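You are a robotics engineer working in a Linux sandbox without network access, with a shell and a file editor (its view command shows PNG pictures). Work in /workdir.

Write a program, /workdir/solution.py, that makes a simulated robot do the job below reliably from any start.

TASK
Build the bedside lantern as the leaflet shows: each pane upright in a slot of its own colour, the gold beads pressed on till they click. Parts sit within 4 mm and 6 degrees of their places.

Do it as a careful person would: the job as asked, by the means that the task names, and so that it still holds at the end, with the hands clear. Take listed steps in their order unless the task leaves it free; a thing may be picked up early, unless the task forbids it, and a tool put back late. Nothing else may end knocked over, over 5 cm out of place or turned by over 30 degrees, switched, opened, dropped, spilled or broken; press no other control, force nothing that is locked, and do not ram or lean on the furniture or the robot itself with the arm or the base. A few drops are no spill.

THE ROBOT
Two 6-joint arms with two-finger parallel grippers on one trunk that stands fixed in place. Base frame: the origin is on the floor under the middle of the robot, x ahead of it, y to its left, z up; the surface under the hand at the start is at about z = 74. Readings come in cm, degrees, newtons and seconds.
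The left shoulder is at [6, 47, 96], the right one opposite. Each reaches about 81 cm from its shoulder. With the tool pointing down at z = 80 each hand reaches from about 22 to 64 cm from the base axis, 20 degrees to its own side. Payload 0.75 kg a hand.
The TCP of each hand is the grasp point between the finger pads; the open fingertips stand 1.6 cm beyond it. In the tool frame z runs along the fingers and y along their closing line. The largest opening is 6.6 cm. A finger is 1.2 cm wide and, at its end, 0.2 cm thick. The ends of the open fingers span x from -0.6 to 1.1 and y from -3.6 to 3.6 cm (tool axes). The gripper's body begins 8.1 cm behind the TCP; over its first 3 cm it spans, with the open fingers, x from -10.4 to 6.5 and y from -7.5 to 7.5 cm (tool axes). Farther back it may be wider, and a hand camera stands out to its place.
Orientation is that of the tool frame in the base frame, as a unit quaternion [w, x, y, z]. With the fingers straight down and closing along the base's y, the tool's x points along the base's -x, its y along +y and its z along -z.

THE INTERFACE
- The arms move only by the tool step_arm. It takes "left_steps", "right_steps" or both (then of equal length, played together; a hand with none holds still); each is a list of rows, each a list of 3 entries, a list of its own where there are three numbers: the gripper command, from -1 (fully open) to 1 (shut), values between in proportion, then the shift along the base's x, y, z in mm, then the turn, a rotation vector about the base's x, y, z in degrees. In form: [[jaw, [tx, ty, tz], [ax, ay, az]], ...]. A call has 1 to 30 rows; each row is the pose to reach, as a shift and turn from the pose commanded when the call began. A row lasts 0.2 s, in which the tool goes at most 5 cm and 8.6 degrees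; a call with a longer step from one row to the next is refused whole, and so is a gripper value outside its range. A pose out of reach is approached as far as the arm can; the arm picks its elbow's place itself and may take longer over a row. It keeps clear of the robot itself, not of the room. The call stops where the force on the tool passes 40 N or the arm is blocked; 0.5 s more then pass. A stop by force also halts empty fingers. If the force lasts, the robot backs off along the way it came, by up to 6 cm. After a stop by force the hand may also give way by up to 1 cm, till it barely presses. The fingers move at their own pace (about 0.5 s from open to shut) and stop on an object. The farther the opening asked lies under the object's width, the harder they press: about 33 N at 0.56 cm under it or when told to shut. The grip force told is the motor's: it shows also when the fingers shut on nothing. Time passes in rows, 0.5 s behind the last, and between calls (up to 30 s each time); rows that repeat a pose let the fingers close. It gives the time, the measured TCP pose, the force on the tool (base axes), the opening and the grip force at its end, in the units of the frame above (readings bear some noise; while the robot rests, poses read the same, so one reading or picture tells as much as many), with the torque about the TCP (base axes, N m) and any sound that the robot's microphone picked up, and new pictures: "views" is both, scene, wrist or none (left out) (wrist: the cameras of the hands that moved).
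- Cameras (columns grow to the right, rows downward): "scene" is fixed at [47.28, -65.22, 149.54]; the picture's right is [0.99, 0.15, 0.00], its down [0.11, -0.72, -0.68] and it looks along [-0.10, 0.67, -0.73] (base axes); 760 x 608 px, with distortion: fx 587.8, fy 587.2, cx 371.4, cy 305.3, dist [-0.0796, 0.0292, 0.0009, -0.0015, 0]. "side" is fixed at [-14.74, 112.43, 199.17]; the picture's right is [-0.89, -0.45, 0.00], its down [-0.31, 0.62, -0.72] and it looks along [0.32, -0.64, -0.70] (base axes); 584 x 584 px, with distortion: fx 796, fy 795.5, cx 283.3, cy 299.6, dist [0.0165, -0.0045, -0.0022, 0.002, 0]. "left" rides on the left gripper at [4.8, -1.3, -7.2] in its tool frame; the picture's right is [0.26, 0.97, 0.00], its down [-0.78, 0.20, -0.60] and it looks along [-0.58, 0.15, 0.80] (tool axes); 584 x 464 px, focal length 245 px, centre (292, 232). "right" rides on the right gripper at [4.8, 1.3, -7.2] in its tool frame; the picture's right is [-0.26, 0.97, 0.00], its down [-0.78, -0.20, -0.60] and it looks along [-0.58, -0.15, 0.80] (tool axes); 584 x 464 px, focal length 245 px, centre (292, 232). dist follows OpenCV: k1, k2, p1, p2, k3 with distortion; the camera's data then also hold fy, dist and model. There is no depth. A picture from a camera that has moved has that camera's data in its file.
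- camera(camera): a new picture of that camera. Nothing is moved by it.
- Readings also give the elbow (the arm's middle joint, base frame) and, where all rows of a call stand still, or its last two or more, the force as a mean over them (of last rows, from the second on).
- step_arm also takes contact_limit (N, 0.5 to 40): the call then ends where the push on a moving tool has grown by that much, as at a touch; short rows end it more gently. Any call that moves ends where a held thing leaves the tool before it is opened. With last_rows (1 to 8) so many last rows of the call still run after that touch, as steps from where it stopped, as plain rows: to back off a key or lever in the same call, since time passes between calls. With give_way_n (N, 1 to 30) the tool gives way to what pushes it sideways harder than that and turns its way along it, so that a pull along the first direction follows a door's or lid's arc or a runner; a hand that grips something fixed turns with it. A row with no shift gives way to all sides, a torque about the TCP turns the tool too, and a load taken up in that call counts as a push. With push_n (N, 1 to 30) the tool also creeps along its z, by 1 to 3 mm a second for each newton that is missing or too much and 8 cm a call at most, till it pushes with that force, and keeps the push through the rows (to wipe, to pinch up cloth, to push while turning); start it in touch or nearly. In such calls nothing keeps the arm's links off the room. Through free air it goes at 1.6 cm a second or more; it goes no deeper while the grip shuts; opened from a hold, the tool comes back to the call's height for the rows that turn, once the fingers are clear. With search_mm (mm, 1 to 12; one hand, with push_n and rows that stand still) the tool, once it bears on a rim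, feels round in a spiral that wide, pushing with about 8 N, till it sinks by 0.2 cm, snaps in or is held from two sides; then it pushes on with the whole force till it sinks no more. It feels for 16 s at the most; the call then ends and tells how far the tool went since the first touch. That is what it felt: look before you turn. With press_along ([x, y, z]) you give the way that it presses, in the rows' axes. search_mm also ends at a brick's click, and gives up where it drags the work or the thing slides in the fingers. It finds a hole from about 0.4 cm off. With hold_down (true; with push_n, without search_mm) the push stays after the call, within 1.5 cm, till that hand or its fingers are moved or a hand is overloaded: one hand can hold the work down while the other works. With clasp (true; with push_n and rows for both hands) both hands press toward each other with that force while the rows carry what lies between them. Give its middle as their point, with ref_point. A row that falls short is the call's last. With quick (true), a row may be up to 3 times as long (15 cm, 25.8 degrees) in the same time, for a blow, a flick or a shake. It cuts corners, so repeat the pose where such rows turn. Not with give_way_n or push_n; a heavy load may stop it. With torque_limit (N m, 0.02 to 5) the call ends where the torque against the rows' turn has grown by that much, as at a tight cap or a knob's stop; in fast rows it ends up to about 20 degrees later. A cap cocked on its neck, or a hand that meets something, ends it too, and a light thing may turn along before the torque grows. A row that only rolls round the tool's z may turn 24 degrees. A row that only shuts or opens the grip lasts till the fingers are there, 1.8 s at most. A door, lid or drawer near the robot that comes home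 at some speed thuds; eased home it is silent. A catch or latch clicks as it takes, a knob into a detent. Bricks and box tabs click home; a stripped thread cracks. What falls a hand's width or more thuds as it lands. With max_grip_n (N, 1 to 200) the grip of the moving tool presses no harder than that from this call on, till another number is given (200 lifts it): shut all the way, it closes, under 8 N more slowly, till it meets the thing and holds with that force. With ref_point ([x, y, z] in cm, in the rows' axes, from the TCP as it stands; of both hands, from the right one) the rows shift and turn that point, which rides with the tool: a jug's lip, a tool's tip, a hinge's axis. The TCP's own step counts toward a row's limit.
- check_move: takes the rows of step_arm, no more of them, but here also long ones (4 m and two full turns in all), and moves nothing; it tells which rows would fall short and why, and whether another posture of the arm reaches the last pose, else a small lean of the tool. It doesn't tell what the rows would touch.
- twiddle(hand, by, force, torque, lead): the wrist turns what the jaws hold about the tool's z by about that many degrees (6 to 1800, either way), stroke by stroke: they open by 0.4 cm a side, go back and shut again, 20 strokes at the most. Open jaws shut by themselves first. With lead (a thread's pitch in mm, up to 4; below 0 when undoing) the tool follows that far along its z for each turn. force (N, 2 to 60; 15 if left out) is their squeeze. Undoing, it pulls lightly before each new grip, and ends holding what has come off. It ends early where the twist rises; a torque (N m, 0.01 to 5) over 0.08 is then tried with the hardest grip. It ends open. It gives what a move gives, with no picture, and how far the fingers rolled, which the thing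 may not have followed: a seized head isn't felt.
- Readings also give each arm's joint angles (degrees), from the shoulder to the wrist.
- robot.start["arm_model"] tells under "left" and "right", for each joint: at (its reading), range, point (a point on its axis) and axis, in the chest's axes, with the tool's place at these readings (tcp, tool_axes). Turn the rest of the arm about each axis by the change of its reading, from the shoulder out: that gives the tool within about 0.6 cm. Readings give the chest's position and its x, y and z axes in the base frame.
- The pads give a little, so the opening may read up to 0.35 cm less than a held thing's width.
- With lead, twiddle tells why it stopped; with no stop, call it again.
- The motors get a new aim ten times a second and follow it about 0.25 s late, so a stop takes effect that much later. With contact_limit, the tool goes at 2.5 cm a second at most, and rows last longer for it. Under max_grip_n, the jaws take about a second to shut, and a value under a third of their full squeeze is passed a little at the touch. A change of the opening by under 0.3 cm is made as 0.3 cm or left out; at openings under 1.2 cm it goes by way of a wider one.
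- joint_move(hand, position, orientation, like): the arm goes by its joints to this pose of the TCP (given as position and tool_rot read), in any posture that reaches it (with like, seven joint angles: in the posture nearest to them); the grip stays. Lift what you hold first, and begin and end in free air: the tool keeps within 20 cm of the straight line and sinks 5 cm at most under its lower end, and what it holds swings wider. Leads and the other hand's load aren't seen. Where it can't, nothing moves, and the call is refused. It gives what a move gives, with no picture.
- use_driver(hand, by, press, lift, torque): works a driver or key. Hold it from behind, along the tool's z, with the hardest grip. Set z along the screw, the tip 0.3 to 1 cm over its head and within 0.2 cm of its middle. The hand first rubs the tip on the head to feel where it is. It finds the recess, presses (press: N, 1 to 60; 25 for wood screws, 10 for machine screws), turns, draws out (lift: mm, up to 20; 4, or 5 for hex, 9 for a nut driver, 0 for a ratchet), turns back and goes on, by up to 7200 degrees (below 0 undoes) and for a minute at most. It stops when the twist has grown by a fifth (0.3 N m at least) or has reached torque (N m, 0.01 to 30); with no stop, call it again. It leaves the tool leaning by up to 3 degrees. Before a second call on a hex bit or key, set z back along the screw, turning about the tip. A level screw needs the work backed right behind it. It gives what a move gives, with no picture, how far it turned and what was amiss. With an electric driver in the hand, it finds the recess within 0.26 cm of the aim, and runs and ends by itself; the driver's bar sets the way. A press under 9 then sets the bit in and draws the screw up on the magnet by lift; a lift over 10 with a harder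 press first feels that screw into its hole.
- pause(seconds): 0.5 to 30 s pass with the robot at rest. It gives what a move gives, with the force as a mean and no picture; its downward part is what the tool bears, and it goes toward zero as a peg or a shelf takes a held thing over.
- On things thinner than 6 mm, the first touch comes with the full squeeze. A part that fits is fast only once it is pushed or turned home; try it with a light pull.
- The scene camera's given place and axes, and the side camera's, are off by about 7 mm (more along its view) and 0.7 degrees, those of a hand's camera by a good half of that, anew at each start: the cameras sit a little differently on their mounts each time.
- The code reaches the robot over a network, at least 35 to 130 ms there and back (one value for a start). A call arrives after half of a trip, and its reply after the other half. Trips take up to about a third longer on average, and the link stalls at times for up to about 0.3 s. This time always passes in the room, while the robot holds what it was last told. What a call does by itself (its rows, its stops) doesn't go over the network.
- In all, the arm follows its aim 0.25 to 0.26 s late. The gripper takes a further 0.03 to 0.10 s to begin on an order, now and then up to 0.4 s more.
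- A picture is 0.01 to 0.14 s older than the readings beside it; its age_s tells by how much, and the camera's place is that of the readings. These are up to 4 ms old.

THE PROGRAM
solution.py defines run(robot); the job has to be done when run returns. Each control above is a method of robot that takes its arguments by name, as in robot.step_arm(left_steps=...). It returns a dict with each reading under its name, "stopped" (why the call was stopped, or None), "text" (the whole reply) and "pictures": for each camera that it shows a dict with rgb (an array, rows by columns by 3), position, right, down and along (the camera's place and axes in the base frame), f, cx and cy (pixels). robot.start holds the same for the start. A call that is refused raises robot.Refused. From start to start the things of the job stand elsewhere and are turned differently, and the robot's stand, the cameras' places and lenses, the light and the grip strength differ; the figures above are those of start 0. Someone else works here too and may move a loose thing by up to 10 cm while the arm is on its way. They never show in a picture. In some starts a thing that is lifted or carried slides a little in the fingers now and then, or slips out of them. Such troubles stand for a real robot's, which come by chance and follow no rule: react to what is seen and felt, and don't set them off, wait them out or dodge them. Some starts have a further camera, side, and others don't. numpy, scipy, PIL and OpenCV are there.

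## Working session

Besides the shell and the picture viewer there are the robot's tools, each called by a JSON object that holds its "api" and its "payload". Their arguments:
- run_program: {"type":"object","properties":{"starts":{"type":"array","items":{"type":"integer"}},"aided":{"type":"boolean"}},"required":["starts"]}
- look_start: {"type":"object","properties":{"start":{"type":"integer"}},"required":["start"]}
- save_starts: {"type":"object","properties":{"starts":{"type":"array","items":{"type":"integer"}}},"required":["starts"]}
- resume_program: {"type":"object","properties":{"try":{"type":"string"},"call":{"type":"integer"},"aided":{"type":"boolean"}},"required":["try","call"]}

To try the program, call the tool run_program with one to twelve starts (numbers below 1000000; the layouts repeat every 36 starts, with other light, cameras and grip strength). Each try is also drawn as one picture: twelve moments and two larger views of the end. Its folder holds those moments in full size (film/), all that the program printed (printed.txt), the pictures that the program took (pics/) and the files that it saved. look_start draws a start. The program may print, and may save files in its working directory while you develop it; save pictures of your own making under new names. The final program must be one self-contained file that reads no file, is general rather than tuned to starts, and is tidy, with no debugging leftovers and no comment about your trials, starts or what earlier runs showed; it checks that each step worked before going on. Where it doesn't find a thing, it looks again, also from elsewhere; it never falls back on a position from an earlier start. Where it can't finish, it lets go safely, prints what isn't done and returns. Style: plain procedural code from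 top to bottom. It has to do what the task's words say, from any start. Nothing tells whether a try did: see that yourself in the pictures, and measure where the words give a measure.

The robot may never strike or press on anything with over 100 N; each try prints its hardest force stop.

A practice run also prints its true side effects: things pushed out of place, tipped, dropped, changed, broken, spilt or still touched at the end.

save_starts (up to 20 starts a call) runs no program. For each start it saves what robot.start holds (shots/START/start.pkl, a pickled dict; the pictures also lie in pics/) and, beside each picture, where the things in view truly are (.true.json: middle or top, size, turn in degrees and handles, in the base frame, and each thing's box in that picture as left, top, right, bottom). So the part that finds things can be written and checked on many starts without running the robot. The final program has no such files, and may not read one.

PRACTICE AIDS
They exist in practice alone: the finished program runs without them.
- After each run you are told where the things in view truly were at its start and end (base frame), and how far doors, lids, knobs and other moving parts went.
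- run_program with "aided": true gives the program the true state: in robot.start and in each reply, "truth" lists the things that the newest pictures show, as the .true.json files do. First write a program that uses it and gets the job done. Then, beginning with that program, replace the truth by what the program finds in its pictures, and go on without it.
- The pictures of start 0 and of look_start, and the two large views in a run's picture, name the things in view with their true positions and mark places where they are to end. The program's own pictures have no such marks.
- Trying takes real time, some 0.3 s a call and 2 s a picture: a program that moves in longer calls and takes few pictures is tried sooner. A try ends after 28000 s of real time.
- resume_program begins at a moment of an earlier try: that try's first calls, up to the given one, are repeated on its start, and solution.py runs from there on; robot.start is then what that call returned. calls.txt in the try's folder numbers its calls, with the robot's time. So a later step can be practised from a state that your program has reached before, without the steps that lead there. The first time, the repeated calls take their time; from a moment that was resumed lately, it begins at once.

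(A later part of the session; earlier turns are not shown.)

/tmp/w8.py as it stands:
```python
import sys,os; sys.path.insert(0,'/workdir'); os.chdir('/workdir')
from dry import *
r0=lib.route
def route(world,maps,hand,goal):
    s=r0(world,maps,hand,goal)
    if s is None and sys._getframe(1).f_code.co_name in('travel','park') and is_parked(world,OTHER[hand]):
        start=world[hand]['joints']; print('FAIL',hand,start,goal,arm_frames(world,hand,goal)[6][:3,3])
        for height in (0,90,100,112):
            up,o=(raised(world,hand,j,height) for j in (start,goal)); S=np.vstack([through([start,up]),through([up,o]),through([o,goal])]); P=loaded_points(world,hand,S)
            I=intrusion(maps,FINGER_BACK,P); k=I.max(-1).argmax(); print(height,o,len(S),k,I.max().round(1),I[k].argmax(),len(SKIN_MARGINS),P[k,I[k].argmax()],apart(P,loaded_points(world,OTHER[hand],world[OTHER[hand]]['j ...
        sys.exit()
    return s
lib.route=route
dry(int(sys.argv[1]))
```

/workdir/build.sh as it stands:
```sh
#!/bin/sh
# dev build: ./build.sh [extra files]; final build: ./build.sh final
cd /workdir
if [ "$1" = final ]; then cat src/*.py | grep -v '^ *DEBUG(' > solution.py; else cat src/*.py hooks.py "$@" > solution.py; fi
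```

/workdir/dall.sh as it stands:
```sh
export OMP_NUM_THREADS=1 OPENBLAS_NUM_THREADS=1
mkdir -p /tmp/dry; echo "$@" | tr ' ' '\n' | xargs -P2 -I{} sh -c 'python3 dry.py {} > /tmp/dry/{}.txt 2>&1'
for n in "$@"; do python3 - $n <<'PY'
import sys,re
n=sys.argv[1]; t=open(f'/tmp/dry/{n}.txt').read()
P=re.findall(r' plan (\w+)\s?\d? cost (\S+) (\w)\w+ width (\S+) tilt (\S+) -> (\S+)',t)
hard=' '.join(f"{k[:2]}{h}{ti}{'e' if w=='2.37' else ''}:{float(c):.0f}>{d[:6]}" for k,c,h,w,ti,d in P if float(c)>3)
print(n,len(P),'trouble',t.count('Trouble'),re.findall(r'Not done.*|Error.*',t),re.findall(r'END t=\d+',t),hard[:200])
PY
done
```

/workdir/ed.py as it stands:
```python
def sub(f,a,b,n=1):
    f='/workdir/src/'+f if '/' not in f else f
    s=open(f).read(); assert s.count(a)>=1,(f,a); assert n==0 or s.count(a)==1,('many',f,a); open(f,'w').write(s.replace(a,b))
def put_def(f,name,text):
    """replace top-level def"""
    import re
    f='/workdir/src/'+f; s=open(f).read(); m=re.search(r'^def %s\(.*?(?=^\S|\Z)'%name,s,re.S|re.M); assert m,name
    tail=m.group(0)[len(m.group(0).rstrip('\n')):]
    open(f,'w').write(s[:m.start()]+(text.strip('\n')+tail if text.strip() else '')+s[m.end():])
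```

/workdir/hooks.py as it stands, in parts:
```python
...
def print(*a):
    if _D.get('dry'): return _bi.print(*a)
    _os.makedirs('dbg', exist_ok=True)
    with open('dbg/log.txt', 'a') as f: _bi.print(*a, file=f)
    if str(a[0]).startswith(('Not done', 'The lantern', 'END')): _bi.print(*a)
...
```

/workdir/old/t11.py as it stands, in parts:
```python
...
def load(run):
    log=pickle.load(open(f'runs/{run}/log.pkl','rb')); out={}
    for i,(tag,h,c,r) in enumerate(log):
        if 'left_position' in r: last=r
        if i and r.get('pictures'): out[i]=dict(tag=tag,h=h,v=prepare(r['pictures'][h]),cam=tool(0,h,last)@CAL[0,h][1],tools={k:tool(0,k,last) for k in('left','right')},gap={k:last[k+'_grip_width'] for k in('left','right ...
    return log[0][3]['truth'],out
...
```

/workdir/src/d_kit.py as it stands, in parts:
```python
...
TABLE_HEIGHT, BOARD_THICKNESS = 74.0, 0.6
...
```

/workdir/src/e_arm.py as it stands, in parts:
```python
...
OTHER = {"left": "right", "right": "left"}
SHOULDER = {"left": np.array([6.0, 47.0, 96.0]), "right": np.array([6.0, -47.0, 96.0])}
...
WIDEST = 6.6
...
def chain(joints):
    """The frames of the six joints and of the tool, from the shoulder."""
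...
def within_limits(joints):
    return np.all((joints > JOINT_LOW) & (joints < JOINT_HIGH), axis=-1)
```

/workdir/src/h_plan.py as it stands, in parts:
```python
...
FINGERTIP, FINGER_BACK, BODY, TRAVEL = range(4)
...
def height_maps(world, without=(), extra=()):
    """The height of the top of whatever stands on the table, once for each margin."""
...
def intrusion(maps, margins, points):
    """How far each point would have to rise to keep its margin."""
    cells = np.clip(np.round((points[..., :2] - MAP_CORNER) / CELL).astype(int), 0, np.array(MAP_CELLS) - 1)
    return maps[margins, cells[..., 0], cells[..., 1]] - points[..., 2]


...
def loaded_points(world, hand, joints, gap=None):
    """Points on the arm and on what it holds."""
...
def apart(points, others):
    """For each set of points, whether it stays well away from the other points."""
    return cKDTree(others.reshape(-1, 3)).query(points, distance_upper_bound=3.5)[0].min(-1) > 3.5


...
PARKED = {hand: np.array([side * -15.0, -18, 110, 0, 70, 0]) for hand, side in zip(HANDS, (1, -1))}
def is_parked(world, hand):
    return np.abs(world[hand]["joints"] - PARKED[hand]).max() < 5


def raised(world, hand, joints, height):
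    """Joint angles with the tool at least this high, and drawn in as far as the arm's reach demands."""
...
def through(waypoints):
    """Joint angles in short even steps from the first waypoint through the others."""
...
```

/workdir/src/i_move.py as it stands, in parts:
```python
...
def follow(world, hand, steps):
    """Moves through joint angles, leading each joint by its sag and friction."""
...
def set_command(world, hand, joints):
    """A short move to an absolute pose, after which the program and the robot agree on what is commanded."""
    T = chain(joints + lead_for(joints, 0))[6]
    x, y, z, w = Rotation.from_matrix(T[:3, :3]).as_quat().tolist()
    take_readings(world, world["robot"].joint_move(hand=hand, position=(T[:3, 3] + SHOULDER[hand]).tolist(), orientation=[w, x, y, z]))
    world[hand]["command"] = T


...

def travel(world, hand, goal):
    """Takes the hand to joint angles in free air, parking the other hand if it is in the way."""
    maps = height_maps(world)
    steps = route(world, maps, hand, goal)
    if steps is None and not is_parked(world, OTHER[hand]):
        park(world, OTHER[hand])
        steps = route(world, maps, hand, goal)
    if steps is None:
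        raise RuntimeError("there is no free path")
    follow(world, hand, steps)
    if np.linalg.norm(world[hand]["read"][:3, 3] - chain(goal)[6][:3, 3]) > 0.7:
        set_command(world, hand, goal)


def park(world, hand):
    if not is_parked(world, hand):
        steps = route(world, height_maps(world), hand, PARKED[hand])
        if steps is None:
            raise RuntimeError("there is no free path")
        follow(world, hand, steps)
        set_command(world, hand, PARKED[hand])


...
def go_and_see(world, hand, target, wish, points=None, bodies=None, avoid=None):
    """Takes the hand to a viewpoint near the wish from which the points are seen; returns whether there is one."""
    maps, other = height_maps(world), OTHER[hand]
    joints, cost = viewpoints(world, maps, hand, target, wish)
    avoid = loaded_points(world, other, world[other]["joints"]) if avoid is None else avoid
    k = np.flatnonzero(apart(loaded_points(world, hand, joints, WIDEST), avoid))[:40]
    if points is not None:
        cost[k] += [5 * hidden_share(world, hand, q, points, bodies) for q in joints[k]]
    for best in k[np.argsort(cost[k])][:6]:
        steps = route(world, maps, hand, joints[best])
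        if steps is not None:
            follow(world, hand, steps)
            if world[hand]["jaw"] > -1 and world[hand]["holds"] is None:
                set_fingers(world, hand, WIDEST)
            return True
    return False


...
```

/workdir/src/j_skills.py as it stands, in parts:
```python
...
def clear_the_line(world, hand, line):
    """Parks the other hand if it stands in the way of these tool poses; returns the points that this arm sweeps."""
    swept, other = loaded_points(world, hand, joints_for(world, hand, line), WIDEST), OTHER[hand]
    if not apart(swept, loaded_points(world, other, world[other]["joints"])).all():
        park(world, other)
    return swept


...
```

```bash
cd /workdir && sed -i "s/in('travel','park') and is_parked(world,OTHER\[hand\])/=='park'/; s/apart(P,loaded_points(world,OTHER\[hand\],world\[OTHER\[hand\]\]\['joints'\])).all())/np.flatnonzero(~apart(P,loaded_points(world,OTHER[hand],world[OTHER[hand]]['joints']))),placed(world,OTHER[hand])[:3,3],placed(world,hand)[:3,3])/" /tmp/w8.py; export OMP_NUM_THREADS=1 OPENBLAS_NUM_THREADS=1; (python3 /tmp/w8.py 8 | tail -7) & python3 /tmp/w8.py 14 | tail -7; wait
```

```text
#401 t=783 cpu=12 STEP bead pin2
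 plan bead 3 cost 8.20 right width 2.37 tilt -117 -> spare[ -5. -26.   1.]
FAIL left [-76.06  56.52  60.6   89.52  90.94  62.88] [-15. -18. 110.   0.  70.   0.] [ 37.44  38.58 106.33]
0 [-15. -18. 110.  -0.  70.   0.] 31 7 -0.3 393 880 [38.63 -0.86 92.03] [1 2 3 4] [42.44 -8.08 99.52] [38.54 -1.22 93.91]
90 [-15. -18. 110.  -0.  70.   0.] 31 7 -0.3 393 880 [38.63 -0.86 92.03] [1 2 3 4] [42.44 -8.08 99.52] [38.54 -1.22 93.91]
100 [-15. -18. 110.  -0.  70.   0.] 34 0 -5.6 186 880 [37.63  0.5  94.96] [1 2 3 4 5] [42.44 -8.08 99.52] [38.54 -1.22 93.91]
112 [-15.   -17.37  98.58  -0.    80.79   0.  ] 39 0 -5.0 209 880 [39.18  0.44 96.03] [ 0  1  2  3  7  8  9 10] [42.44 -8.08 99.52] [38.54 -1.22 93.91]
#442 t=867 cpu=16 STEP bead pin2
 plan bead 4 cost 0.03 right width 1.75 tilt 30 -> pin2
FAIL left [ -73.34   35.88  119.67  119.26   93.58 -158.05] [-15. -18. 110.   0.  70.   0.] [ 37.44  38.58 106.33]
0 [-15. -18. 110.  -0.  70.   0.] 37 5 -1.4 343 880 [35.71 10.97 93.12] [] [34.99  2.86 99.51] [35.03 10.62 94.68]
90 [-15. -18. 110.  -0.  70.   0.] 37 5 -1.4 343 880 [35.71 10.97 93.12] [] [34.99  2.86 99.51] [35.03 10.62 94.68]
100 [-15. -18. 110.  -0.  70.   0.] 37 6 -6.0 343 880 [35.5  11.36 97.5 ] [0 1 2 3 4] [34.99  2.86 99.51] [35.03 10.62 94.68]
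112 [-15.   -17.37  98.58  -0.    80.79   0.  ] 39 0 -6.3 88 880 [35.32 12.23 95.62] [0 1 2 3 4 5 6] [34.99  2.86 99.51] [35.03 10.62 94.68]
```

```bash
cd /workdir && cat > /tmp/e1.py <<'EOF'
import sys; sys.path.insert(0,'/workdir')
from ed import *
put_def('h_plan.py','route','''
def ways(world, hand, goal):
    """Lists of waypoints worth trying: ever higher, straight or by the parking place, then with a step aside first."""
    start = world[hand]["joints"]
    for between in ([], [PARKED[hand]]):
        for height in (0, 86, 90, 95, 100, 106, 112, 118):
            yield [start, *(raised(world, hand, joints, height) for joints in (start, *between, goal)), goal]
    for aside in start + world["random"].normal(size=(30, 6)) * (8, 8, 8, 4, 4, 0):
        if within_limits(aside):
            yield [start, aside, *(raised(world, hand, joints, 103) for joints in (aside, goal)), goal]


def route(world, maps, hand, goal, margin=TRAVEL):
    """Steps in joint angles that take the hand and its load to the goal, over things and past the other arm."""
    other, here = (loaded_points(world, arm, world[arm]["joints"]) for arm in (OTHER[hand], hand))
    excused, room = max(intrusion(maps, margin, here).max(), 0), min(distance(here, other) - 0.3, 1.5 + 0.7 * margin)
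    is_far = np.linalg.norm((chain(goal)[6] - world[hand]["read"])[:2, 3]) > 5
    for way in ways(world, hand, goal):
        first, across = through(way[:2]), through(way[1:-1])
        steps = np.vstack([first, across, through(way[-2:])])
        points, number = loaded_points(world, hand, steps), np.arange(len(steps)) - len(first)
        is_low = is_far and points[(number >= 0) & (number < len(across)), :, 2].min() < TABLE_HEIGHT + 8
        is_clear = np.all(intrusion(maps, margin, points).max(-1) < 0.3 + excused * (number < 0))
        if is_clear and not is_low and distance(points, other).min() > room:
            return steps
    return None
''')
put_def('h_plan.py','apart','''
def distance(points, others):
    """For each set of points, how near it comes to the other points, up to 5."""
    return np.minimum(cKDTree(others.reshape(-1, 3)).query(points, distance_upper_bound=5)[0].min(-1), 5)
''')
sub('i_move.py','np.flatnonzero(apart(loaded_points(world, hand, joints, WIDEST), avoid))','np.flatnonzero(distance(loaded_points(world, hand, joints, WIDEST), avoid) > 4)')
sub('j_skills.py','if not apart(swept, loaded_points(world, other, world[other]["joints"])).all():','if distance(swept, loaded_points(world, other, world[other]["joints"])).min() < 3.7:')
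put_def('i_move.py','travel','''
def travel(world, hand, goal):
    """Takes the hand to joint angles in free air, parking the other hand if it is in the way."""
    maps = height_maps(world)
    for arm, margin in ((hand, TRAVEL), (OTHER[hand], TRAVEL), (hand, TRAVEL), (hand, BODY), (OTHER[hand], BODY),
                        (hand, BODY), (hand, FINGER_BACK)):
        aim = goal if arm == hand else PARKED[arm]
        steps = None if arm != hand and is_parked(world, arm) else route(world, maps, arm, aim, margin)
        if steps is not None:
            follow(world, arm, steps)
            if aim is PARKED[arm] or np.linalg.norm(world[arm]["read"][:3, 3] - chain(aim)[6][:3, 3]) > 0.7:
                set_command(world, arm, aim)
            if arm == hand:
                return
    raise RuntimeError("there is no free path")
''')
put_def('i_move.py','park','''
def park(world, hand):
    if not is_parked(world, hand):
        travel(world, hand, PARKED[hand])
''')
EOF
python3 /tmp/e1.py; grep -n "apart\|distance" src/*.py | grep -v "^src/[cg]_" | cut -c1-140;  sh dall.sh 8 14; ./build.sh
```

```text
src/b_solid.py:47:    """First hit of each unit ray on a list of (shape, pose): distance, body number, solid number and shaded colour."""
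src/h_plan.py:69:def distance(points, others):
src/h_plan.py:71:    return np.minimum(cKDTree(others.reshape(-1, 3)).query(points, distance_upper_bound=5)[0].min(-1), 5)
src/h_plan.py:259:    excused, room = max(intrusion(maps, margin, here).max(), 0), min(distance(here, other) - 0.3, 1.5 + 0.7 * margin)
src/h_plan.py:267:        if is_clear and not is_low and distance(points, other).min() > room:
src/h_plan.py:275:    The wish is (azimuth, elevation, distance, roll) of the line of sight; an azimuth may be given with alternatives.
src/i_move.py:133:    k = np.flatnonzero(distance(loaded_points(world, hand, joints, WIDEST), avoid) > 4)[:40]
src/i_move.py:146:# board x, y (for the left hand; mirrored for the right), then azimuth, elevation, distance and roll of the line of sight
src/i_move.py:151:def survey_view(world, hand, x, y, azimuth, elevation, distance, roll):
src/i_move.py:153:    if go_and_see(world, hand, apply(placed(world, "board"), (x, side * y, 2)), (side * azimuth, elevation, distance, side
src/j_skills.py:12:    if distance(swept, loaded_points(world, other, world[other]["joints"])).min() < 3.7:
8 24 trouble 0 [] ['END t=993'] bel-90:5>pin1 bel-117e:7>spare[ bel105:9>pin1 ber-120:9>spare[
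14 21 trouble 0 [] ['END t=870'] ber-117e:8>spare[
```

```bash
cd /workdir && sed -i 's/\bdistance(points, others)/clearance(points, others)/; s/min(distance(here/min(clearance(here/; s/and distance(points, other)/and clearance(points, other)/; s/flatnonzero(distance(loaded/flatnonzero(clearance(loaded/; s/if distance(swept/if clearance(swept/' src/h_plan.py src/i_move.py src/j_skills.py && ./build.sh && python3 -c "import solution"
```

```text
(no output)
```

{"api": "run_program", "payload": {"starts": [1,4,9,14,18,20], "aided": true}}

```text
start 1: the program ran to its end; ended at 826 s after 627 calls; force stops 0; side effects: none; picture: runs/017_start1/film.png
truly, at the start (base frame, cm): lantern plinth middle [51.0, 3.6, 76.5], turned -91.0 degrees; electric candle middle [54.7, -15.4, 78.0], turned 102.0 degrees; lantern post middle [37.7, -11.1, 81.7], turned -91.0 degrees; lantern post middle [37.6, -15.5, 81.7], turned -91.0 degrees; lantern post middle [37.6, -19.9, 81.7], turned -91.0 degrees; lantern post middle [37.5, -24.3, 81.7], turned -91.0 degrees; lantern post middle [37.4, -28.7, 81.7], turned -91.0 degrees; lantern post middle [37.3, -33.1, 81.7], turned -91.0 degrees; green pane middle [42.0, 39.8, 80.4], turned -91.0 degrees; blue pane middle [41.8, 30.8, 80.4], turned -91.0 degrees; orange pane middle [41.7, 21.8, 80.4], turned -91.0 degrees; green pane middle [56.8, 30.5, 80.4], turned -91.0 degrees; blue pane middle [56.6, 21.5, 80.4], turned -91.0 degrees; orange pane middle [57.0, 39.5, 80.4], turned -91.0 degrees; lantern roof middle [55.6, -29.9, 77.4], turned 94.0 degrees; gold bead middle [47.4, 25.4, 75.4], turned -65.0 degrees
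truly, at the end (base frame, cm): lantern plinth middle [51.0, 3.6, 76.5], turned -91.0 degrees; electric candle middle [51.0, 3.6, 80.0], turned 143.0 degrees; lantern post middle [57.9, 7.3, 83.7], turned -77.0 degrees; lantern post middle [51.2, 11.4, 83.7], turned -49.0 degrees; lantern post middle [57.7, -0.4, 83.7], turned -14.0 degrees; lantern post middle [44.4, 7.7, 83.7], turned -16.0 degrees; lantern post middle [50.9, -4.2, 83.7], turned -1.0 degrees; lantern post middle [44.2, -0.1, 83.7], turned 0.0 degrees; green pane middle [54.3, -2.3, 82.4], turned -151.0 degrees; blue pane middle [43.8, 3.7, 82.4], turned -91.0 degrees; orange pane middle [54.2, 9.0, 82.4], turned -31.0 degrees; green pane middle [48.0, 9.1, 82.4], turned -151.0 degrees; blue pane middle [57.8, 3.4, 82.4], turned -91.0 degrees; orange pane middle [47.3, -2.6, 82.4], turned 149.0 degrees; lantern roof middle [50.9, 3.6, 91.3], turned 29.0 degrees; gold bead middle [47.4, 25.4, 75.4], turned -65.0 degrees
Not done: bead, bead, bead, bead, bead, bead.
END t=819 cpu=44 calls=627

start 4: the program crashed; ended at 2150 s after 2501 calls; force stops 0; side effects: none; picture: runs/017_start4/film.png
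truly, at the start (base frame, cm): lantern plinth middle [46.5, -2.0, 76.5], turned -90.0 degrees; electric candle middle [56.8, -18.8, 78.0], turned 77.0 degrees; lantern post middle [33.5, -17.0, 81.7], turned -90.0 degrees; lantern post middle [33.5, -21.4, 81.7], turned -90.0 degrees; lantern post middle [33.5, -25.8, 81.7], turned -90.0 degrees; lantern post middle [33.5, -30.2, 81.7], turned -90.0 degrees; lantern post middle [33.5, -34.6, 81.7], turned -90.0 degrees; lantern post middle [33.5, -39.0, 81.7], turned -90.0 degrees; green pane middle [36.8, 34.0, 80.4], turned -90.0 degrees; blue pane middle [36.8, 25.0, 80.4], turned -90.0 degrees; orange pane middle [36.8, 16.0, 80.4], turned -90.0 degrees; green pane middle [51.8, 25.0, 80.4], turned -90.0 degrees; blue pane middle [51.8, 16.0, 80.4], turned -90.0 degrees; orange pane middle [51.8, 34.0, 80.4], turned -90.0 degrees; lantern roof middle [51.5, -34.6, 77.4], turned 97.0 degrees; gold bead middle [35.0, 5.1, 75.4], turned 26.0 degrees
truly, at the end (base frame, cm): lantern plinth middle [50.0, -8.1, 76.5], turned -92.0 degrees; electric candle middle [49.9, -8.1, 80.0], turned 35.0 degrees; lantern post middle [33.6, -16.9, 81.7], turned -90.0 degrees; lantern post middle [33.6, -21.3, 81.7], turned -90.0 degrees; lantern post middle [33.6, -25.7, 81.7], turned -90.0 degrees; lantern post middle [33.6, -30.1, 81.7], turned -90.0 degrees; lantern post middle [33.6, -34.5, 81.7], turned -90.0 degrees; lantern post middle [33.6, -38.9, 81.7], turned -90.0 degrees; green pane middle [36.6, 34.1, 80.4], turned -90.0 degrees; blue pane middle [36.6, 25.1, 80.4], turned -90.0 degrees; orange pane middle [36.6, 16.1, 80.4], turned -90.0 degrees; green pane middle [51.6, 25.1, 80.4], turned -90.0 degrees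; blue pane middle [51.6, 16.1, 80.4], turned -90.0 degrees; orange pane middle [51.6, 34.1, 80.4], turned -90.0 degrees; lantern roof middle [51.6, -34.5, 77.4], turned 97.0 degrees; gold bead middle [42.5, -23.1, 75.4], turned 135.0 degrees
Traceback (most recent call last):
  File "solution.py", line 1536, in run
    moved = attempt(world, advance, tasks)
  File "solution.py", line 1520, in attempt
    return action(world, *arguments)
  File "solution.py", line 1501, in advance
    unload(world, hand, [(spare, False)] if spare else wishes)
    ~~~~~~^^^^^^^^^^^^^^^^^^^^^^^^^^^^^^^^^^^^^^^^^^^^^^^^^^^^
  File "solution.py", line 1479, in unload
    return put(world, hand, place, final)
  File "solution.py", line 1377, in put
    glide(world, hand, shift(max(rise - depth, 4) * UP) @ placed(world, hand))
    ~~~~~^^^^^^^^^^^^^^^^^^^^^^^^^^^^^^^^^^^^^^^^^^^^^^^^^^^^^^^^^^^^^^^^^^^^^
  File "solution.py", line 1114, in glide
    return follow(world, hand, steps)
  File "solution.py", line 1090, in follow
    return play(world, hand, commands)
  File "solution.py", line 1070, in play
    reply = world["robot"].step_arm(**{hand + "_steps": rows}, **options)
  File "solution.py", line 1576, in f
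    if _D['calls'] > _D.get('limit', 2500): _pk.dump(_D['log'], open('dbg/moves.pkl', 'wb')); raise KeyError('dev stop')
                                                                                              ^^^^^^^^^^^^^^^^^^^^^^^^^^
KeyError: 'dev stop'

start 9: the program ran to its end; ended at 716 s after 560 calls; force stops 0; side effects: none; picture: runs/017_start9/film.png
truly, at the start (base frame, cm): lantern plinth middle [46.3, -2.1, 76.5], turned -89.0 degrees; electric candle middle [51.7, -17.3, 78.0], turned 9.0 degrees; lantern post middle [33.4, -17.2, 81.7], turned -89.0 degrees; lantern post middle [33.5, -21.6, 81.7], turned -89.0 degrees; lantern post middle [33.5, -26.0, 81.7], turned -89.0 degrees; lantern post middle [33.6, -30.4, 81.7], turned -89.0 degrees; lantern post middle [33.6, -34.8, 81.7], turned -89.0 degrees; lantern post middle [33.7, -39.2, 81.7], turned -89.0 degrees; green pane middle [36.2, 33.9, 80.4], turned -89.0 degrees; blue pane middle [36.3, 24.9, 80.4], turned -89.0 degrees; orange pane middle [36.4, 15.9, 80.4], turned -89.0 degrees; green pane middle [51.3, 25.0, 80.4], turned -89.0 degrees; blue pane middle [51.4, 16.0, 80.4], turned -89.0 degrees; orange pane middle [51.2, 34.0, 80.4], turned -89.0 degrees; lantern roof middle [48.7, -37.6, 77.4], turned 48.0 degrees; gold bead middle [26.7, -2.4, 75.4], turned 88.0 degrees
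truly, at the end (base frame, cm): lantern plinth middle [46.2, -2.4, 76.5], turned -90.0 degrees; electric candle middle [46.3, -2.5, 80.0], turned -70.0 degrees; lantern post middle [53.0, 1.5, 83.7], turned -12.0 degrees; lantern post middle [46.2, 5.4, 83.7], turned 32.0 degrees; lantern post middle [46.2, -10.3, 83.7], turned -125.0 degrees; lantern post middle [39.5, 1.5, 83.7], turned -144.0 degrees; lantern post middle [52.9, -6.3, 83.7], turned -122.0 degrees; lantern post middle [39.4, -6.3, 83.7], turned -85.0 degrees; green pane middle [49.8, -8.7, 82.4], turned -150.0 degrees; blue pane middle [52.9, -2.4, 82.4], turned -90.0 degrees; orange pane middle [42.6, -8.7, 82.4], turned 150.0 degrees; green pane middle [42.7, 3.4, 82.4], turned -150.0 degrees; blue pane middle [43.7, -1.8, 81.6], turned -87.0 degrees; orange pane middle [49.4, 3.0, 82.4], turned -30.0 degrees; lantern roof middle [46.2, -2.4, 91.3], turned 30.0 degrees; gold bead middle [26.7, -2.4, 75.4], turned 88.0 degrees
Not done: bead, bead, bead, bead, bead, bead.
END t=711 cpu=40 calls=560

start 14: the program ran to its end; ended at 341 s after 271 calls; force stops 0; side effects: none; picture: runs/017_start14/film.png
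truly, at the start (base frame, cm): lantern plinth middle [46.5, 3.0, 76.5], turned -90.0 degrees; electric candle middle [49.4, -10.6, 78.0], turned -77.0 degrees; lantern post middle [33.5, -12.0, 81.7], turned -90.0 degrees; lantern post middle [33.5, -16.4, 81.7], turned -90.0 degrees; lantern post middle [33.5, -20.8, 81.7], turned -90.0 degrees; lantern post middle [33.5, -25.2, 81.7], turned -90.0 degrees; lantern post middle [33.5, -29.6, 81.7], turned -90.0 degrees; lantern post middle [33.5, -34.0, 81.7], turned -90.0 degrees; green pane middle [36.8, 39.0, 80.4], turned -90.0 degrees; blue pane middle [36.8, 30.0, 80.4], turned -90.0 degrees; orange pane middle [36.8, 21.0, 80.4], turned -90.0 degrees; green pane middle [51.8, 30.0, 80.4], turned -90.0 degrees; blue pane middle [51.8, 21.0, 80.4], turned -90.0 degrees; orange pane middle [51.8, 39.0, 80.4], turned -90.0 degrees; lantern roof middle [50.9, -31.2, 77.4], turned -159.0 degrees; gold bead middle [41.3, 32.3, 75.4], turned 70.0 degrees
truly, at the end (base frame, cm): lantern plinth middle [46.5, 3.0, 76.5], turned -90.0 degrees; electric candle middle [46.6, 3.0, 80.0], turned -135.0 degrees; lantern post middle [33.5, -12.0, 81.7], turned -90.0 degrees; lantern post middle [33.5, -16.4, 81.7], turned -90.0 degrees; lantern post middle [33.5, -20.8, 81.7], turned -90.0 degrees; lantern post middle [33.5, -25.2, 81.7], turned -90.0 degrees; lantern post middle [33.5, -29.6, 81.7], turned -90.0 degrees; lantern post middle [33.5, -34.0, 81.7], turned -90.0 degrees; green pane middle [36.7, 39.0, 80.4], turned -90.0 degrees; blue pane middle [53.2, 3.1, 82.4], turned 90.0 degrees; orange pane middle [36.7, 21.0, 80.4], turned -90.0 degrees; green pane middle [39.3, 3.0, 82.4], turned -90.0 degrees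; blue pane middle [51.7, 21.0, 80.4], turned -90.0 degrees; orange pane middle [51.7, 39.0, 80.4], turned -90.0 degrees; lantern roof middle [50.9, -31.2, 77.4], turned -159.0 degrees; gold bead middle [41.3, 32.3, 75.4], turned 70.0 degrees
Not done: orange pane, green pane, blue pane, orange pane, green pane, post, post, post, post, post, post, roof, bead, bead, bead, bead, bead, bead.
END t=341 cpu=33 calls=271

start 18: the program ran to its end; ended at 381 s after 238 calls; force stops 0; side effects: ln pane0 is still touched; picture: runs/017_start18/film.png
truly, at the start (base frame, cm): lantern plinth middle [45.8, -1.1, 76.5], turned -92.0 degrees; electric candle middle [51.7, -20.7, 78.0], turned -60.0 degrees; lantern post middle [32.3, -15.7, 81.7], turned -92.0 degrees; lantern post middle [32.2, -20.1, 81.7], turned -92.0 degrees; lantern post middle [32.0, -24.5, 81.7], turned -92.0 degrees; lantern post middle [31.9, -28.9, 81.7], turned -92.0 degrees; lantern post middle [31.8, -33.3, 81.7], turned -92.0 degrees; lantern post middle [31.6, -37.7, 81.7], turned -92.0 degrees; green pane middle [37.2, 35.2, 80.4], turned -92.0 degrees; blue pane middle [36.9, 26.2, 80.4], turned -92.0 degrees; orange pane middle [36.6, 17.2, 80.4], turned -92.0 degrees; green pane middle [51.9, 25.7, 80.4], turned -92.0 degrees; blue pane middle [51.6, 16.7, 80.4], turned -92.0 degrees; orange pane middle [52.2, 34.7, 80.4], turned -92.0 degrees; lantern roof middle [49.5, -40.2, 77.4], turned 69.0 degrees; gold bead middle [27.5, -13.2, 75.4], turned -61.0 degrees
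truly, at the end (base frame, cm): lantern plinth middle [45.8, -1.1, 76.5], turned -92.0 degrees; electric candle middle [45.8, -1.1, 80.0], turned -56.0 degrees; lantern post middle [32.3, -15.7, 81.7], turned -92.0 degrees; lantern post middle [32.2, -20.1, 81.7], turned -92.0 degrees; lantern post middle [32.0, -24.5, 81.7], turned -92.0 degrees; lantern post middle [31.9, -28.9, 81.7], turned -92.0 degrees; lantern post middle [31.8, -33.3, 81.7], turned -92.0 degrees; lantern post middle [31.6, -37.7, 81.7], turned -92.0 degrees; green pane middle [37.9, 38.9, 100.4], turned -107.0 degrees; blue pane middle [39.1, -0.9, 82.4], turned -92.0 degrees; orange pane middle [49.4, 4.6, 82.4], turned -32.0 degrees; green pane middle [48.8, -6.6, 82.4], turned -152.0 degrees; blue pane middle [53.0, -1.4, 82.4], turned -92.0 degrees; orange pane middle [42.4, -6.5, 82.4], turned 148.0 degrees; lantern roof middle [49.5, -40.2, 77.4], turned 69.0 degrees; gold bead middle [27.5, -13.2, 75.4], turned -61.0 degrees
Not done: green pane, post, post, post, post, post, post, roof, bead, bead, bead, bead, bead, bead.
END t=381 cpu=24 calls=238

start 20: the program ran to its end; ended at 239 s after 196 calls; force stops 0; side effects: ln bead1 is still touched; picture: runs/017_start20/film.png
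truly, at the start (base frame, cm): lantern plinth middle [45.7, 3.6, 76.5], turned -90.0 degrees; electric candle middle [54.8, -10.0, 78.0], turned -169.0 degrees; lantern post middle [32.8, -11.5, 81.7], turned -90.0 degrees; lantern post middle [32.8, -15.9, 81.7], turned -90.0 degrees; lantern post middle [32.8, -20.3, 81.7], turned -90.0 degrees; lantern post middle [32.9, -24.7, 81.7], turned -90.0 degrees; lantern post middle [32.9, -29.1, 81.7], turned -90.0 degrees; lantern post middle [32.9, -33.5, 81.7], turned -90.0 degrees; green pane middle [35.7, 39.5, 80.4], turned -90.0 degrees; blue pane middle [35.8, 30.5, 80.4], turned -90.0 degrees; orange pane middle [35.8, 21.5, 80.4], turned -90.0 degrees; green pane middle [50.8, 30.6, 80.4], turned -90.0 degrees; blue pane middle [50.8, 21.6, 80.4], turned -90.0 degrees; orange pane middle [50.7, 39.6, 80.4], turned -90.0 degrees; lantern roof middle [48.8, -31.6, 77.4], turned 3.0 degrees; gold bead middle [42.1, 27.2, 75.4], turned 9.0 degrees
truly, at the end (base frame, cm): lantern plinth middle [45.8, 3.7, 76.5], turned -89.0 degrees; electric candle middle [54.8, -10.0, 78.0], turned -169.0 degrees; lantern post middle [32.8, -11.5, 81.7], turned -90.0 degrees; lantern post middle [32.8, -15.9, 81.7], turned -90.0 degrees; lantern post middle [32.8, -20.3, 81.7], turned -90.0 degrees; lantern post middle [32.9, -24.7, 81.7], turned -90.0 degrees; lantern post middle [32.9, -29.1, 81.7], turned -90.0 degrees; lantern post middle [32.9, -33.5, 81.7], turned -90.0 degrees; green pane middle [35.7, 39.6, 80.4], turned -90.0 degrees; blue pane middle [35.8, 30.6, 80.4], turned -90.0 degrees; orange pane middle [35.8, 21.6, 80.4], turned -90.0 degrees; green pane middle [50.8, 30.7, 80.4], turned -90.0 degrees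; blue pane middle [50.8, 21.7, 80.4], turned -90.0 degrees; orange pane middle [50.7, 39.7, 80.4], turned -90.0 degrees; lantern roof middle [48.8, -31.6, 77.4], turned 3.0 degrees; gold bead middle [42.1, 27.2, 75.4], turned 9.0 degrees
Not done: candle, blue pane, orange pane, green pane, blue pane, orange pane, green pane, post, post, post, post, post, post, roof, bead, bead, bead, bead, bead, bead.
END t=238 cpu=18 calls=196
```

```bash
cd /workdir && cat > lg.sh <<'EOF'
# lg.sh RUN_start [from to] : digest (no args) or full log between call numbers
f=$(ls -d /workdir/runs/$1)/dbg/log.txt
if [ -z "$2" ]; then grep -v "settle\|lower\| look \|found?\|ends \| put \|press " $f | sed 's/ cpu=[0-9]*//; s/ cost / /; s/width //' | awk '/STEP/{printf "\n%s",$0;next}{printf " |%s",$0}' | cut -c1-${W:-260}; echo
else awk -v a=$2 -v b=$3 '{if(match($0,/#[0-9]+/))n=substr($0,RSTART+1,RLENGTH-1)+0} n>=a&&n<=b' $f | cut -c1-${W:-200}; fi
EOF
sh lg.sh 017_start1; sh lg.sh 017_start20 | head -20
```

```text
#43 t=97 STEP candle ring | rescue bead 5 later inf now 1.8 way 12.1 | plan bead 5 12.11 right 2.37 tilt -180 -> spare[ -8. -28.   1.]
#69 t=134 STEP candle ring | plan candle 0.20 right 3.79 tilt 30 -> ring |The roof is not where it was.
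#101 t=171 STEP blue pane slot0 | plan pane 3 1.42 left 5.63 tilt 45 -> slot0
#132 t=212 STEP green pane slot5 | plan pane 4 3.71 left 5.63 tilt 45 -> slot5
#160 t=247 STEP green pane slot5 | plan pane 2 3.87 left 0.52 tilt 30 -> slot3
#192 t=293 STEP green pane slot5 | plan pane 2 0.52 right 0.52 tilt 45 -> slot5
#223 t=338 STEP orange pane slot4 | plan pane 5 0.42 left 0.52 tilt 45 -> slot4
#257 t=390 STEP orange pane slot1 | plan pane 0 0.26 left 0.52 tilt 30 -> slot1
#289 t=428 STEP blue pane slot3 | plan pane 1 0.36 left 0.52 tilt 30 -> slot3
#320 t=471 STEP post socket0 | plan post 0 0.14 left 0.67 tilt 45 -> socket0
#352 t=515 STEP post socket1 | plan post 1 0.23 left 0.67 tilt 45 -> socket1
#382 t=555 STEP post socket5 | plan post 2 0.87 right 0.67 tilt 45 -> socket5
#411 t=595 STEP post socket2 | plan post 3 0.50 right 0.67 tilt 45 -> socket2
#444 t=642 STEP post socket4 | plan post 4 0.13 right 0.67 tilt 30 -> socket4
#471 t=677 STEP post socket3 | plan post 5 0.13 right 0.67 tilt 30 -> socket3
#504 t=723 STEP roof top | plan roof 0.35 right 2.17 tilt 45 -> top
#534 t=764 STEP bead pin5 | plan bead 0 0.56 right 1.75 tilt 45 -> pin5 |Trouble: it found no way there; nothing moved.
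#538 t=773 STEP bead pin5 | plan bead 0 0.58 right 1.75 tilt 45 -> pin5 |Trouble: it found no way there; nothing moved.
#541 t=776 STEP bead pin5 | plan bead 0 0.58 right 1.75 tilt 45 -> pin5 |Trouble: it found no way there; nothing moved.
#544 t=778 STEP bead pin5 | plan bead 0 0.58 right 1.75 tilt 45 -> pin5 |Trouble: it found no way there; nothing moved.
#547 t=781 STEP bead pin5 | plan bead 0 0.58 right 1.75 tilt 45 -> pin5 |Trouble: it found no way there; nothing moved.
#550 t=784 STEP bead pin5 | plan bead 0 0.58 right 1.75 tilt 45 -> pin5 |Trouble: it found no way there; nothing moved.
#553 t=787 STEP bead pin5 | plan bead 0 0.58 right 1.75 tilt 45 -> pin5 |Trouble: it found no way there; nothing moved.
#556 t=790 STEP bead pin5 | plan bead 0 0.58 right 1.75 tilt 45 -> pin5 |Trouble: it found no way there; nothing moved.
#559 t=792 STEP bead pin5 | plan bead 0 0.58 right 1.75 tilt 45 -> pin5 |Trouble: it found no way there; nothing moved.
#562 t=795 STEP bead pin5 | plan bead 0 0.58 right 1.75 tilt 45 -> pin5 |Trouble: it found no way there; nothing moved.
#565 t=798 STEP bead pin5 | plan bead 0 0.58 right 1.75 tilt 45 -> pin5 |Trouble: it found no way there; nothing moved.
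#568 t=801 STEP bead pin5 | plan bead 0 0.58 right 1.75 tilt 45 -> pin5 |Trouble: it found no way there; nothing moved.
#571 t=804 STEP bead pin5 | plan bead 0 0.58 right 1.75 tilt 45 -> pin5 |   #574 joint_move: stops so far: 1 | stopped (right hand): the arm was blocked (hand on the robot's body); the commanded pose is now the measured one |   #575 step_arm: stops so far: 1 |
#583 t=815 STEP bead pin5 |   #584 step_arm: stops so far: 1 |   #585 joint_move: stops so far: 1 |Trouble: row 1 steps farther than a row can; nothing moved.
#586 t=819 STEP bead pin5 |Trouble: row 1 steps farther than a row can; nothing moved.
#587 t=819 STEP bead pin5 |Trouble: row 1 steps farther than a row can; nothing moved.
#588 t=819 STEP bead pin5 |Trouble: row 1 steps farther than a row can; nothing moved.
#589 t=819 STEP bead pin5 |Trouble: row 1 steps farther than a row can; nothing moved.
#590 t=819 STEP bead pin5 |Trouble: row 1 steps farther than a row can; nothing moved.
#591 t=819 STEP bead pin5 |Trouble: row 1 steps farther than a row can; nothing moved.
#592 t=819 STEP bead pin5 |Trouble: row 1 steps farther than a row can; nothing moved.
#593 t=819 STEP bead pin5 |Trouble: row 1 steps farther than a row can; nothing moved.
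#594 t=819 STEP bead pin5 |Trouble: row 1 steps farther than a row can; nothing moved.
#595 t=819 STEP bead pin5 |Trouble: row 1 steps farther than a row can; nothing moved.
#596 t=819 STEP bead pin5 |Trouble: row 1 steps farther than a row can; nothing moved.
#597 t=819 STEP bead pin5 |Trouble: row 1 steps farther than a row can; nothing moved.
#598 t=819 STEP bead pin5 |Trouble: row 1 steps farther than a row can; nothing moved.
#599 t=819 STEP bead pin5 |Trouble: row 1 steps farther than a row can; nothing moved.
#600 t=819 STEP bead pin5 |Trouble: row 1 steps farther than a row can; nothing moved.
#601 t=819 STEP bead pin5 |Trouble: row 1 steps farther than a row can; nothing moved.
#602 t=819 STEP bead pin5 |Trouble: row 1 steps farther than a row can; nothing moved.
#603 t=819 STEP bead pin5 |Trouble: row 1 steps farther than a row can; nothing moved.
#604 t=819 STEP bead pin5 |Trouble: row 1 steps farther than a row can; nothing moved.
#605 t=819 STEP bead pin5 |Trouble: row 1 steps farther than a row can; nothing moved.
#606 t=819 STEP bead pin5 |Trouble: row 1 steps farther than a row can; nothing moved.
#607 t=819 STEP bead pin5 |Trouble: row 1 steps farther than a row can; nothing moved.
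#608 t=819 STEP bead pin5 |Trouble: row 1 steps farther than a row can; nothing moved.
#609 t=819 STEP bead pin5 |Trouble: row 1 steps farther than a row can; nothing moved.
#610 t=819 STEP bead pin5 |Trouble: row 1 steps farther than a row can; nothing moved.
#611 t=819 STEP bead pin5 |Trouble: row 1 steps farther than a row can; nothing moved.
#612 t=819 STEP bead pin5 |Trouble: row 1 steps farther than a row can; nothing moved.
#613 t=819 STEP bead pin5 |Trouble: row 1 steps farther than a row can; nothing moved.
#614 t=819 STEP bead pin5 |Trouble: row 1 steps farther than a row can; nothing moved.
#615 t=819 STEP bead pin5 |Trouble: row 1 steps farther than a row can; nothing moved.
#616 t=819 STEP bead pin5 |Trouble: row 1 steps farther than a row can; nothing moved.
#617 t=819 STEP bead pin5 |Trouble: row 1 steps farther than a row can; nothing moved.
#618 t=819 STEP bead pin5 |Trouble: row 1 steps farther than a row can; nothing moved.
#619 t=819 STEP bead pin5 |Trouble: row 1 steps farther than a row can; nothing moved.
#620 t=819 STEP bead pin5 |Trouble: row 1 steps farther than a row can; nothing moved.
#621 t=819 STEP bead pin5 |Trouble: row 1 steps farther than a row can; nothing moved.
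#622 t=819 STEP bead pin5 |Trouble: row 1 steps farther than a row can; nothing moved.
#623 t=819 STEP bead pin5 |Trouble: row 1 steps farther than a row can; nothing moved.
#624 t=819 STEP bead pin5 |Trouble: row 1 steps farther than a row can; nothing moved.
#625 t=819 STEP bead pin5 |Trouble: row 1 steps farther than a row can; nothing moved. |Trouble: row 1 steps farther than a row can; nothing moved. |Not done: bead, bead, bead, bead, bead, bead. |END t=819 calls=627


#43 t=100 STEP candle ring | rescue bead 5 later inf now 0.7 way 7.8 | plan bead 5 7.76 right 1.75 tilt 68 -> spare[-18.  14.   0.] |Trouble: it found no way there; nothing moved.
#57 t=124 STEP candle ring |Trouble: it found no way there; nothing moved.
#59 t=126 STEP candle ring |Trouble: it found no way there; nothing moved.
#61 t=127 STEP candle ring |Trouble: it found no way there; nothing moved.
#63 t=129 STEP candle ring |Trouble: it found no way there; nothing moved.
#65 t=131 STEP candle ring |Trouble: it found no way there; nothing moved.
#67 t=132 STEP candle ring |Trouble: it found no way there; nothing moved.
#69 t=134 STEP candle ring |Trouble: it found no way there; nothing moved.
#71 t=136 STEP candle ring |Trouble: it found no way there; nothing moved.
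#73 t=137 STEP candle ring |Trouble: it found no way there; nothing moved.
#75 t=139 STEP candle ring |Trouble: it found no way there; nothing moved.
#77 t=141 STEP candle ring |Trouble: it found no way there; nothing moved.
#79 t=142 STEP candle ring |Trouble: it found no way there; nothing moved.
#81 t=144 STEP candle ring |Trouble: it found no way there; nothing moved.
#83 t=146 STEP candle ring |Trouble: it found no way there; nothing moved.
#85 t=147 STEP candle ring |Trouble: it found no way there; nothing moved.
#87 t=149 STEP candle ring |Trouble: it found no way there; nothing moved.
#89 t=151 STEP candle ring |Trouble: it found no way there; nothing moved.
#91 t=152 STEP candle ring |Trouble: it found no way there; nothing moved.
```

```bash
cd /workdir && cat > lg.sh <<'EOF'
# lg.sh RUN_start [from to] : digest (no args) or full log between call numbers
f=$(ls -d /workdir/runs/$1)/dbg/log.txt
if [ -z "$2" ]; then grep -v "settle\|lower\| look \|found?\|ends \| put \|press " $f | sed 's/ cpu=[0-9]*//; s/ cost / /; s/width //; s/ t=[0-9]* STEP//' | awk '/^#/{printf "\n%s",$0;next}{printf " |%s",$0}' | awk '{k=$0; gsub(/[#0-9.]/,"",k)} k==p{c++;next} {if(c)print "  (x" c ")"; c=0; p=k; print} END{if(c)print "  (x" c ")"}' | cut -c1-${W:-260} | tail -${N:-45}
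else awk -v a=$2 -v b=$3 '{if(match($0,/#[0-9]+/))n=substr($0,RSTART+1,RLENGTH-1)+0} n>=a&&n<=b' $f | cut -c1-${W:-200}; fi
EOF
cat m1.py; W=420 sh lg.sh 017_start1 572 585;  python3 m1.py 017_start1 535 538;  python3 m1.py 017_start1 572 586; python3 m1.py 017_start20 53 60
```

```text
from lib import *
L=pickle.load(open(sys.argv[1]+'/dbg/moves.pkl','rb'))
prev={}
for c,h,cmd,q,F,gap,_ in L:
    p=prev.get(h)
    if p is not None and int(sys.argv[2])<=c<=int(sys.argv[3]):
        print('%3d %s n%2d dcmd %s dq %s lead %s'%(c,h[0],len(cmd),cmd[-1]-p[0],q-p[1],cmd[-1]-q), q.round(0) if len(cmd)>3 else '')
    prev[h]=(cmd[-1],q)
   #574 joint_move: stops so far: 1 | stopped (right hand): the arm was blocked (hand on the robot's body); the commanded pose is now the measured one
   #575 step_arm: stops so far: 1
  #576 look right n9 mean 0.59
   #577 step_arm: stops so far: 1
  #578 look right n9 mean 0.54
    settle [-0.83 -0.82 -8.23]
   #579 step_arm: stops so far: 1
    settle [-0.84 -0.83 -8.22]
   #580 step_arm: stops so far: 1
    settle [-0.84 -0.83 -8.22]
   #581 step_arm: stops so far: 1
    settle [-0.84 -0.83 -8.22]
   #582 step_arm: stops so far: 1
Trouble: the bead is not in the fingers.
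   #583 step_arm: stops so far: 1
#583 t=815 cpu=42 STEP bead pin5
   #584 step_arm: stops so far: 1
   #585 joint_move: stops so far: 1
Trouble: row 1 steps farther than a row can; nothing moved.Traceback (most recent call last):
  File "/workdir/m1.py", line 2, in <module>
    L=pickle.load(open(sys.argv[1]+'/dbg/moves.pkl','rb'))
                  ~~~~^^^^^^^^^^^^^^^^^^^^^^^^^^^^^^^^^^^
FileNotFoundError: [Errno 2] No such file or directory: '017_start1/dbg/moves.pkl'
Traceback (most recent call last):
  File "/workdir/m1.py", line 2, in <module>
    L=pickle.load(open(sys.argv[1]+'/dbg/moves.pkl','rb'))
                  ~~~~^^^^^^^^^^^^^^^^^^^^^^^^^^^^^^^^^^^
FileNotFoundError: [Errno 2] No such file or directory: '017_start1/dbg/moves.pkl'
Traceback (most recent call last):
  File "/workdir/m1.py", line 2, in <module>
    L=pickle.load(open(sys.argv[1]+'/dbg/moves.pkl','rb'))
                  ~~~~^^^^^^^^^^^^^^^^^^^^^^^^^^^^^^^^^^^
FileNotFoundError: [Errno 2] No such file or directory: '017_start20/dbg/moves.pkl'
```

```bash
cd /workdir && cat > m1.py <<'EOF'
from lib import *
np.set_printoptions(precision=1)
L=pickle.load(open('runs/'+sys.argv[1]+'/dbg/moves.pkl','rb'))
for c,h,cmd,q,F,gap,_ in L:
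    if int(sys.argv[2])<=c<=int(sys.argv[3]):
        fr=chain(q); print('%3d %s n%2d cmd %s q %s tcp %s wrist %s F %s gap %.2f'%(c,h[0],len(cmd),cmd[-1].round(0),q.round(0),(fr[6][:3,3]+SHOULDER[h]).round(1),(fr[4][:3,3]+SHOULDER[h]).round(0),F.round(0),gap))
EOF
python3 m1.py 017_start1 535 538;  python3 m1.py 017_start1 572 586 | head -4; python3 m1.py 017_start20 53 58; sed -n '535,540p' runs/017_start1/calls.txt | cut -c1-250
```

```text
535 r n 2 cmd [48. 36. 59. -3. 37. 13.] q [48. 38. 60. -3. 37. 14.] tcp [51.   2.4 97.4] wrist [ 41.  -8. 112.] F [ 3.  5. -2.] gap 3.50
536 r n30 cmd [ 69.  19. 118. -56.  57. -49.] q [ 69.  19. 119. -56.  57. -49.] tcp [ 32.  -18.1  86.2] wrist [ 19. -14. 100.] F [0. 1. 2.] gap 3.50
537 r n 2 cmd [ 69.  25. 121. -61.  51. -40.] q [ 69.  22. 120. -58.  54. -45.] tcp [ 31.8 -18.4  83.8] wrist [ 19. -14.  98.] F [0. 0. 2.] gap 3.50
572 r n 2 cmd [ 69.  25. 121. -61.  51. -40.] q [ 69.  22. 120. -59.  54. -44.] tcp [ 31.8 -18.4  83.7] wrist [ 19. -14.  98.] F [-1.  1.  3.] gap 3.50
573 r n 4 cmd [ 69.  25. 121. -61.  51. -40.] q [ 69.  22. 120. -58.  55. -45.] tcp [ 31.8 -18.5  83.6] wrist [ 19. -14.  98.] F [0. 2. 2.] gap 3.50
575 r n 4 cmd [ 69.  27. 121. -62.  51. -38.] q [ 69.  22. 120. -58.  55. -45.] tcp [ 31.9 -18.6  83.8] wrist [ 19. -14.  98.] F [-0. -1.  3.] gap 3.50
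577 r n 7 cmd [ 69.  34. 119. -67.  49. -31.] q [ 69.  23. 118. -59.  56. -45.] tcp [ 32.2 -18.2  83.8] wrist [ 19. -13.  98.] F [1. 0. 2.] gap 3.50
 53 r n 2 cmd [ 57.  55.  64. -27.  67. -63.] q [ 57.  55.  64. -28.  68. -63.] tcp [41.9 -7.3 75.7] wrist [35. -2. 94.] F [-2. -1. 13.] gap 1.53
 54 r n 7 cmd [ 57.  44.  62. -26.  77. -68.] q [ 57.  46.  63. -26.  76. -68.] tcp [42.  -7.1 84.7] wrist [ 35.  -2. 103.] F [ 0.  1. -3.] gap 1.53
 56 r n28 cmd [ 84.  60.  61. -81.  44. 112.] q [ 84.  55.  63. -77.  45. 106.] tcp [26.1 16.7 84.8] wrist [11.  7. 94.] F [ 0. -2.  2.] gap 1.53
 58 r n 4 cmd [ 84.  60.  60. -81.  44. 112.] q [ 84.  55.  63. -77.  45. 106.] tcp [26.1 16.7 84.8] wrist [11.  7. 94.] F [-0. -3.  2.] gap 1.53
535 765.4 s step_arm
536 772.0 s step_arm
537 772.8 s step_arm
538 774.2 s step_arm
539 775.6 s step_arm
540 777.0 s step_arm
```

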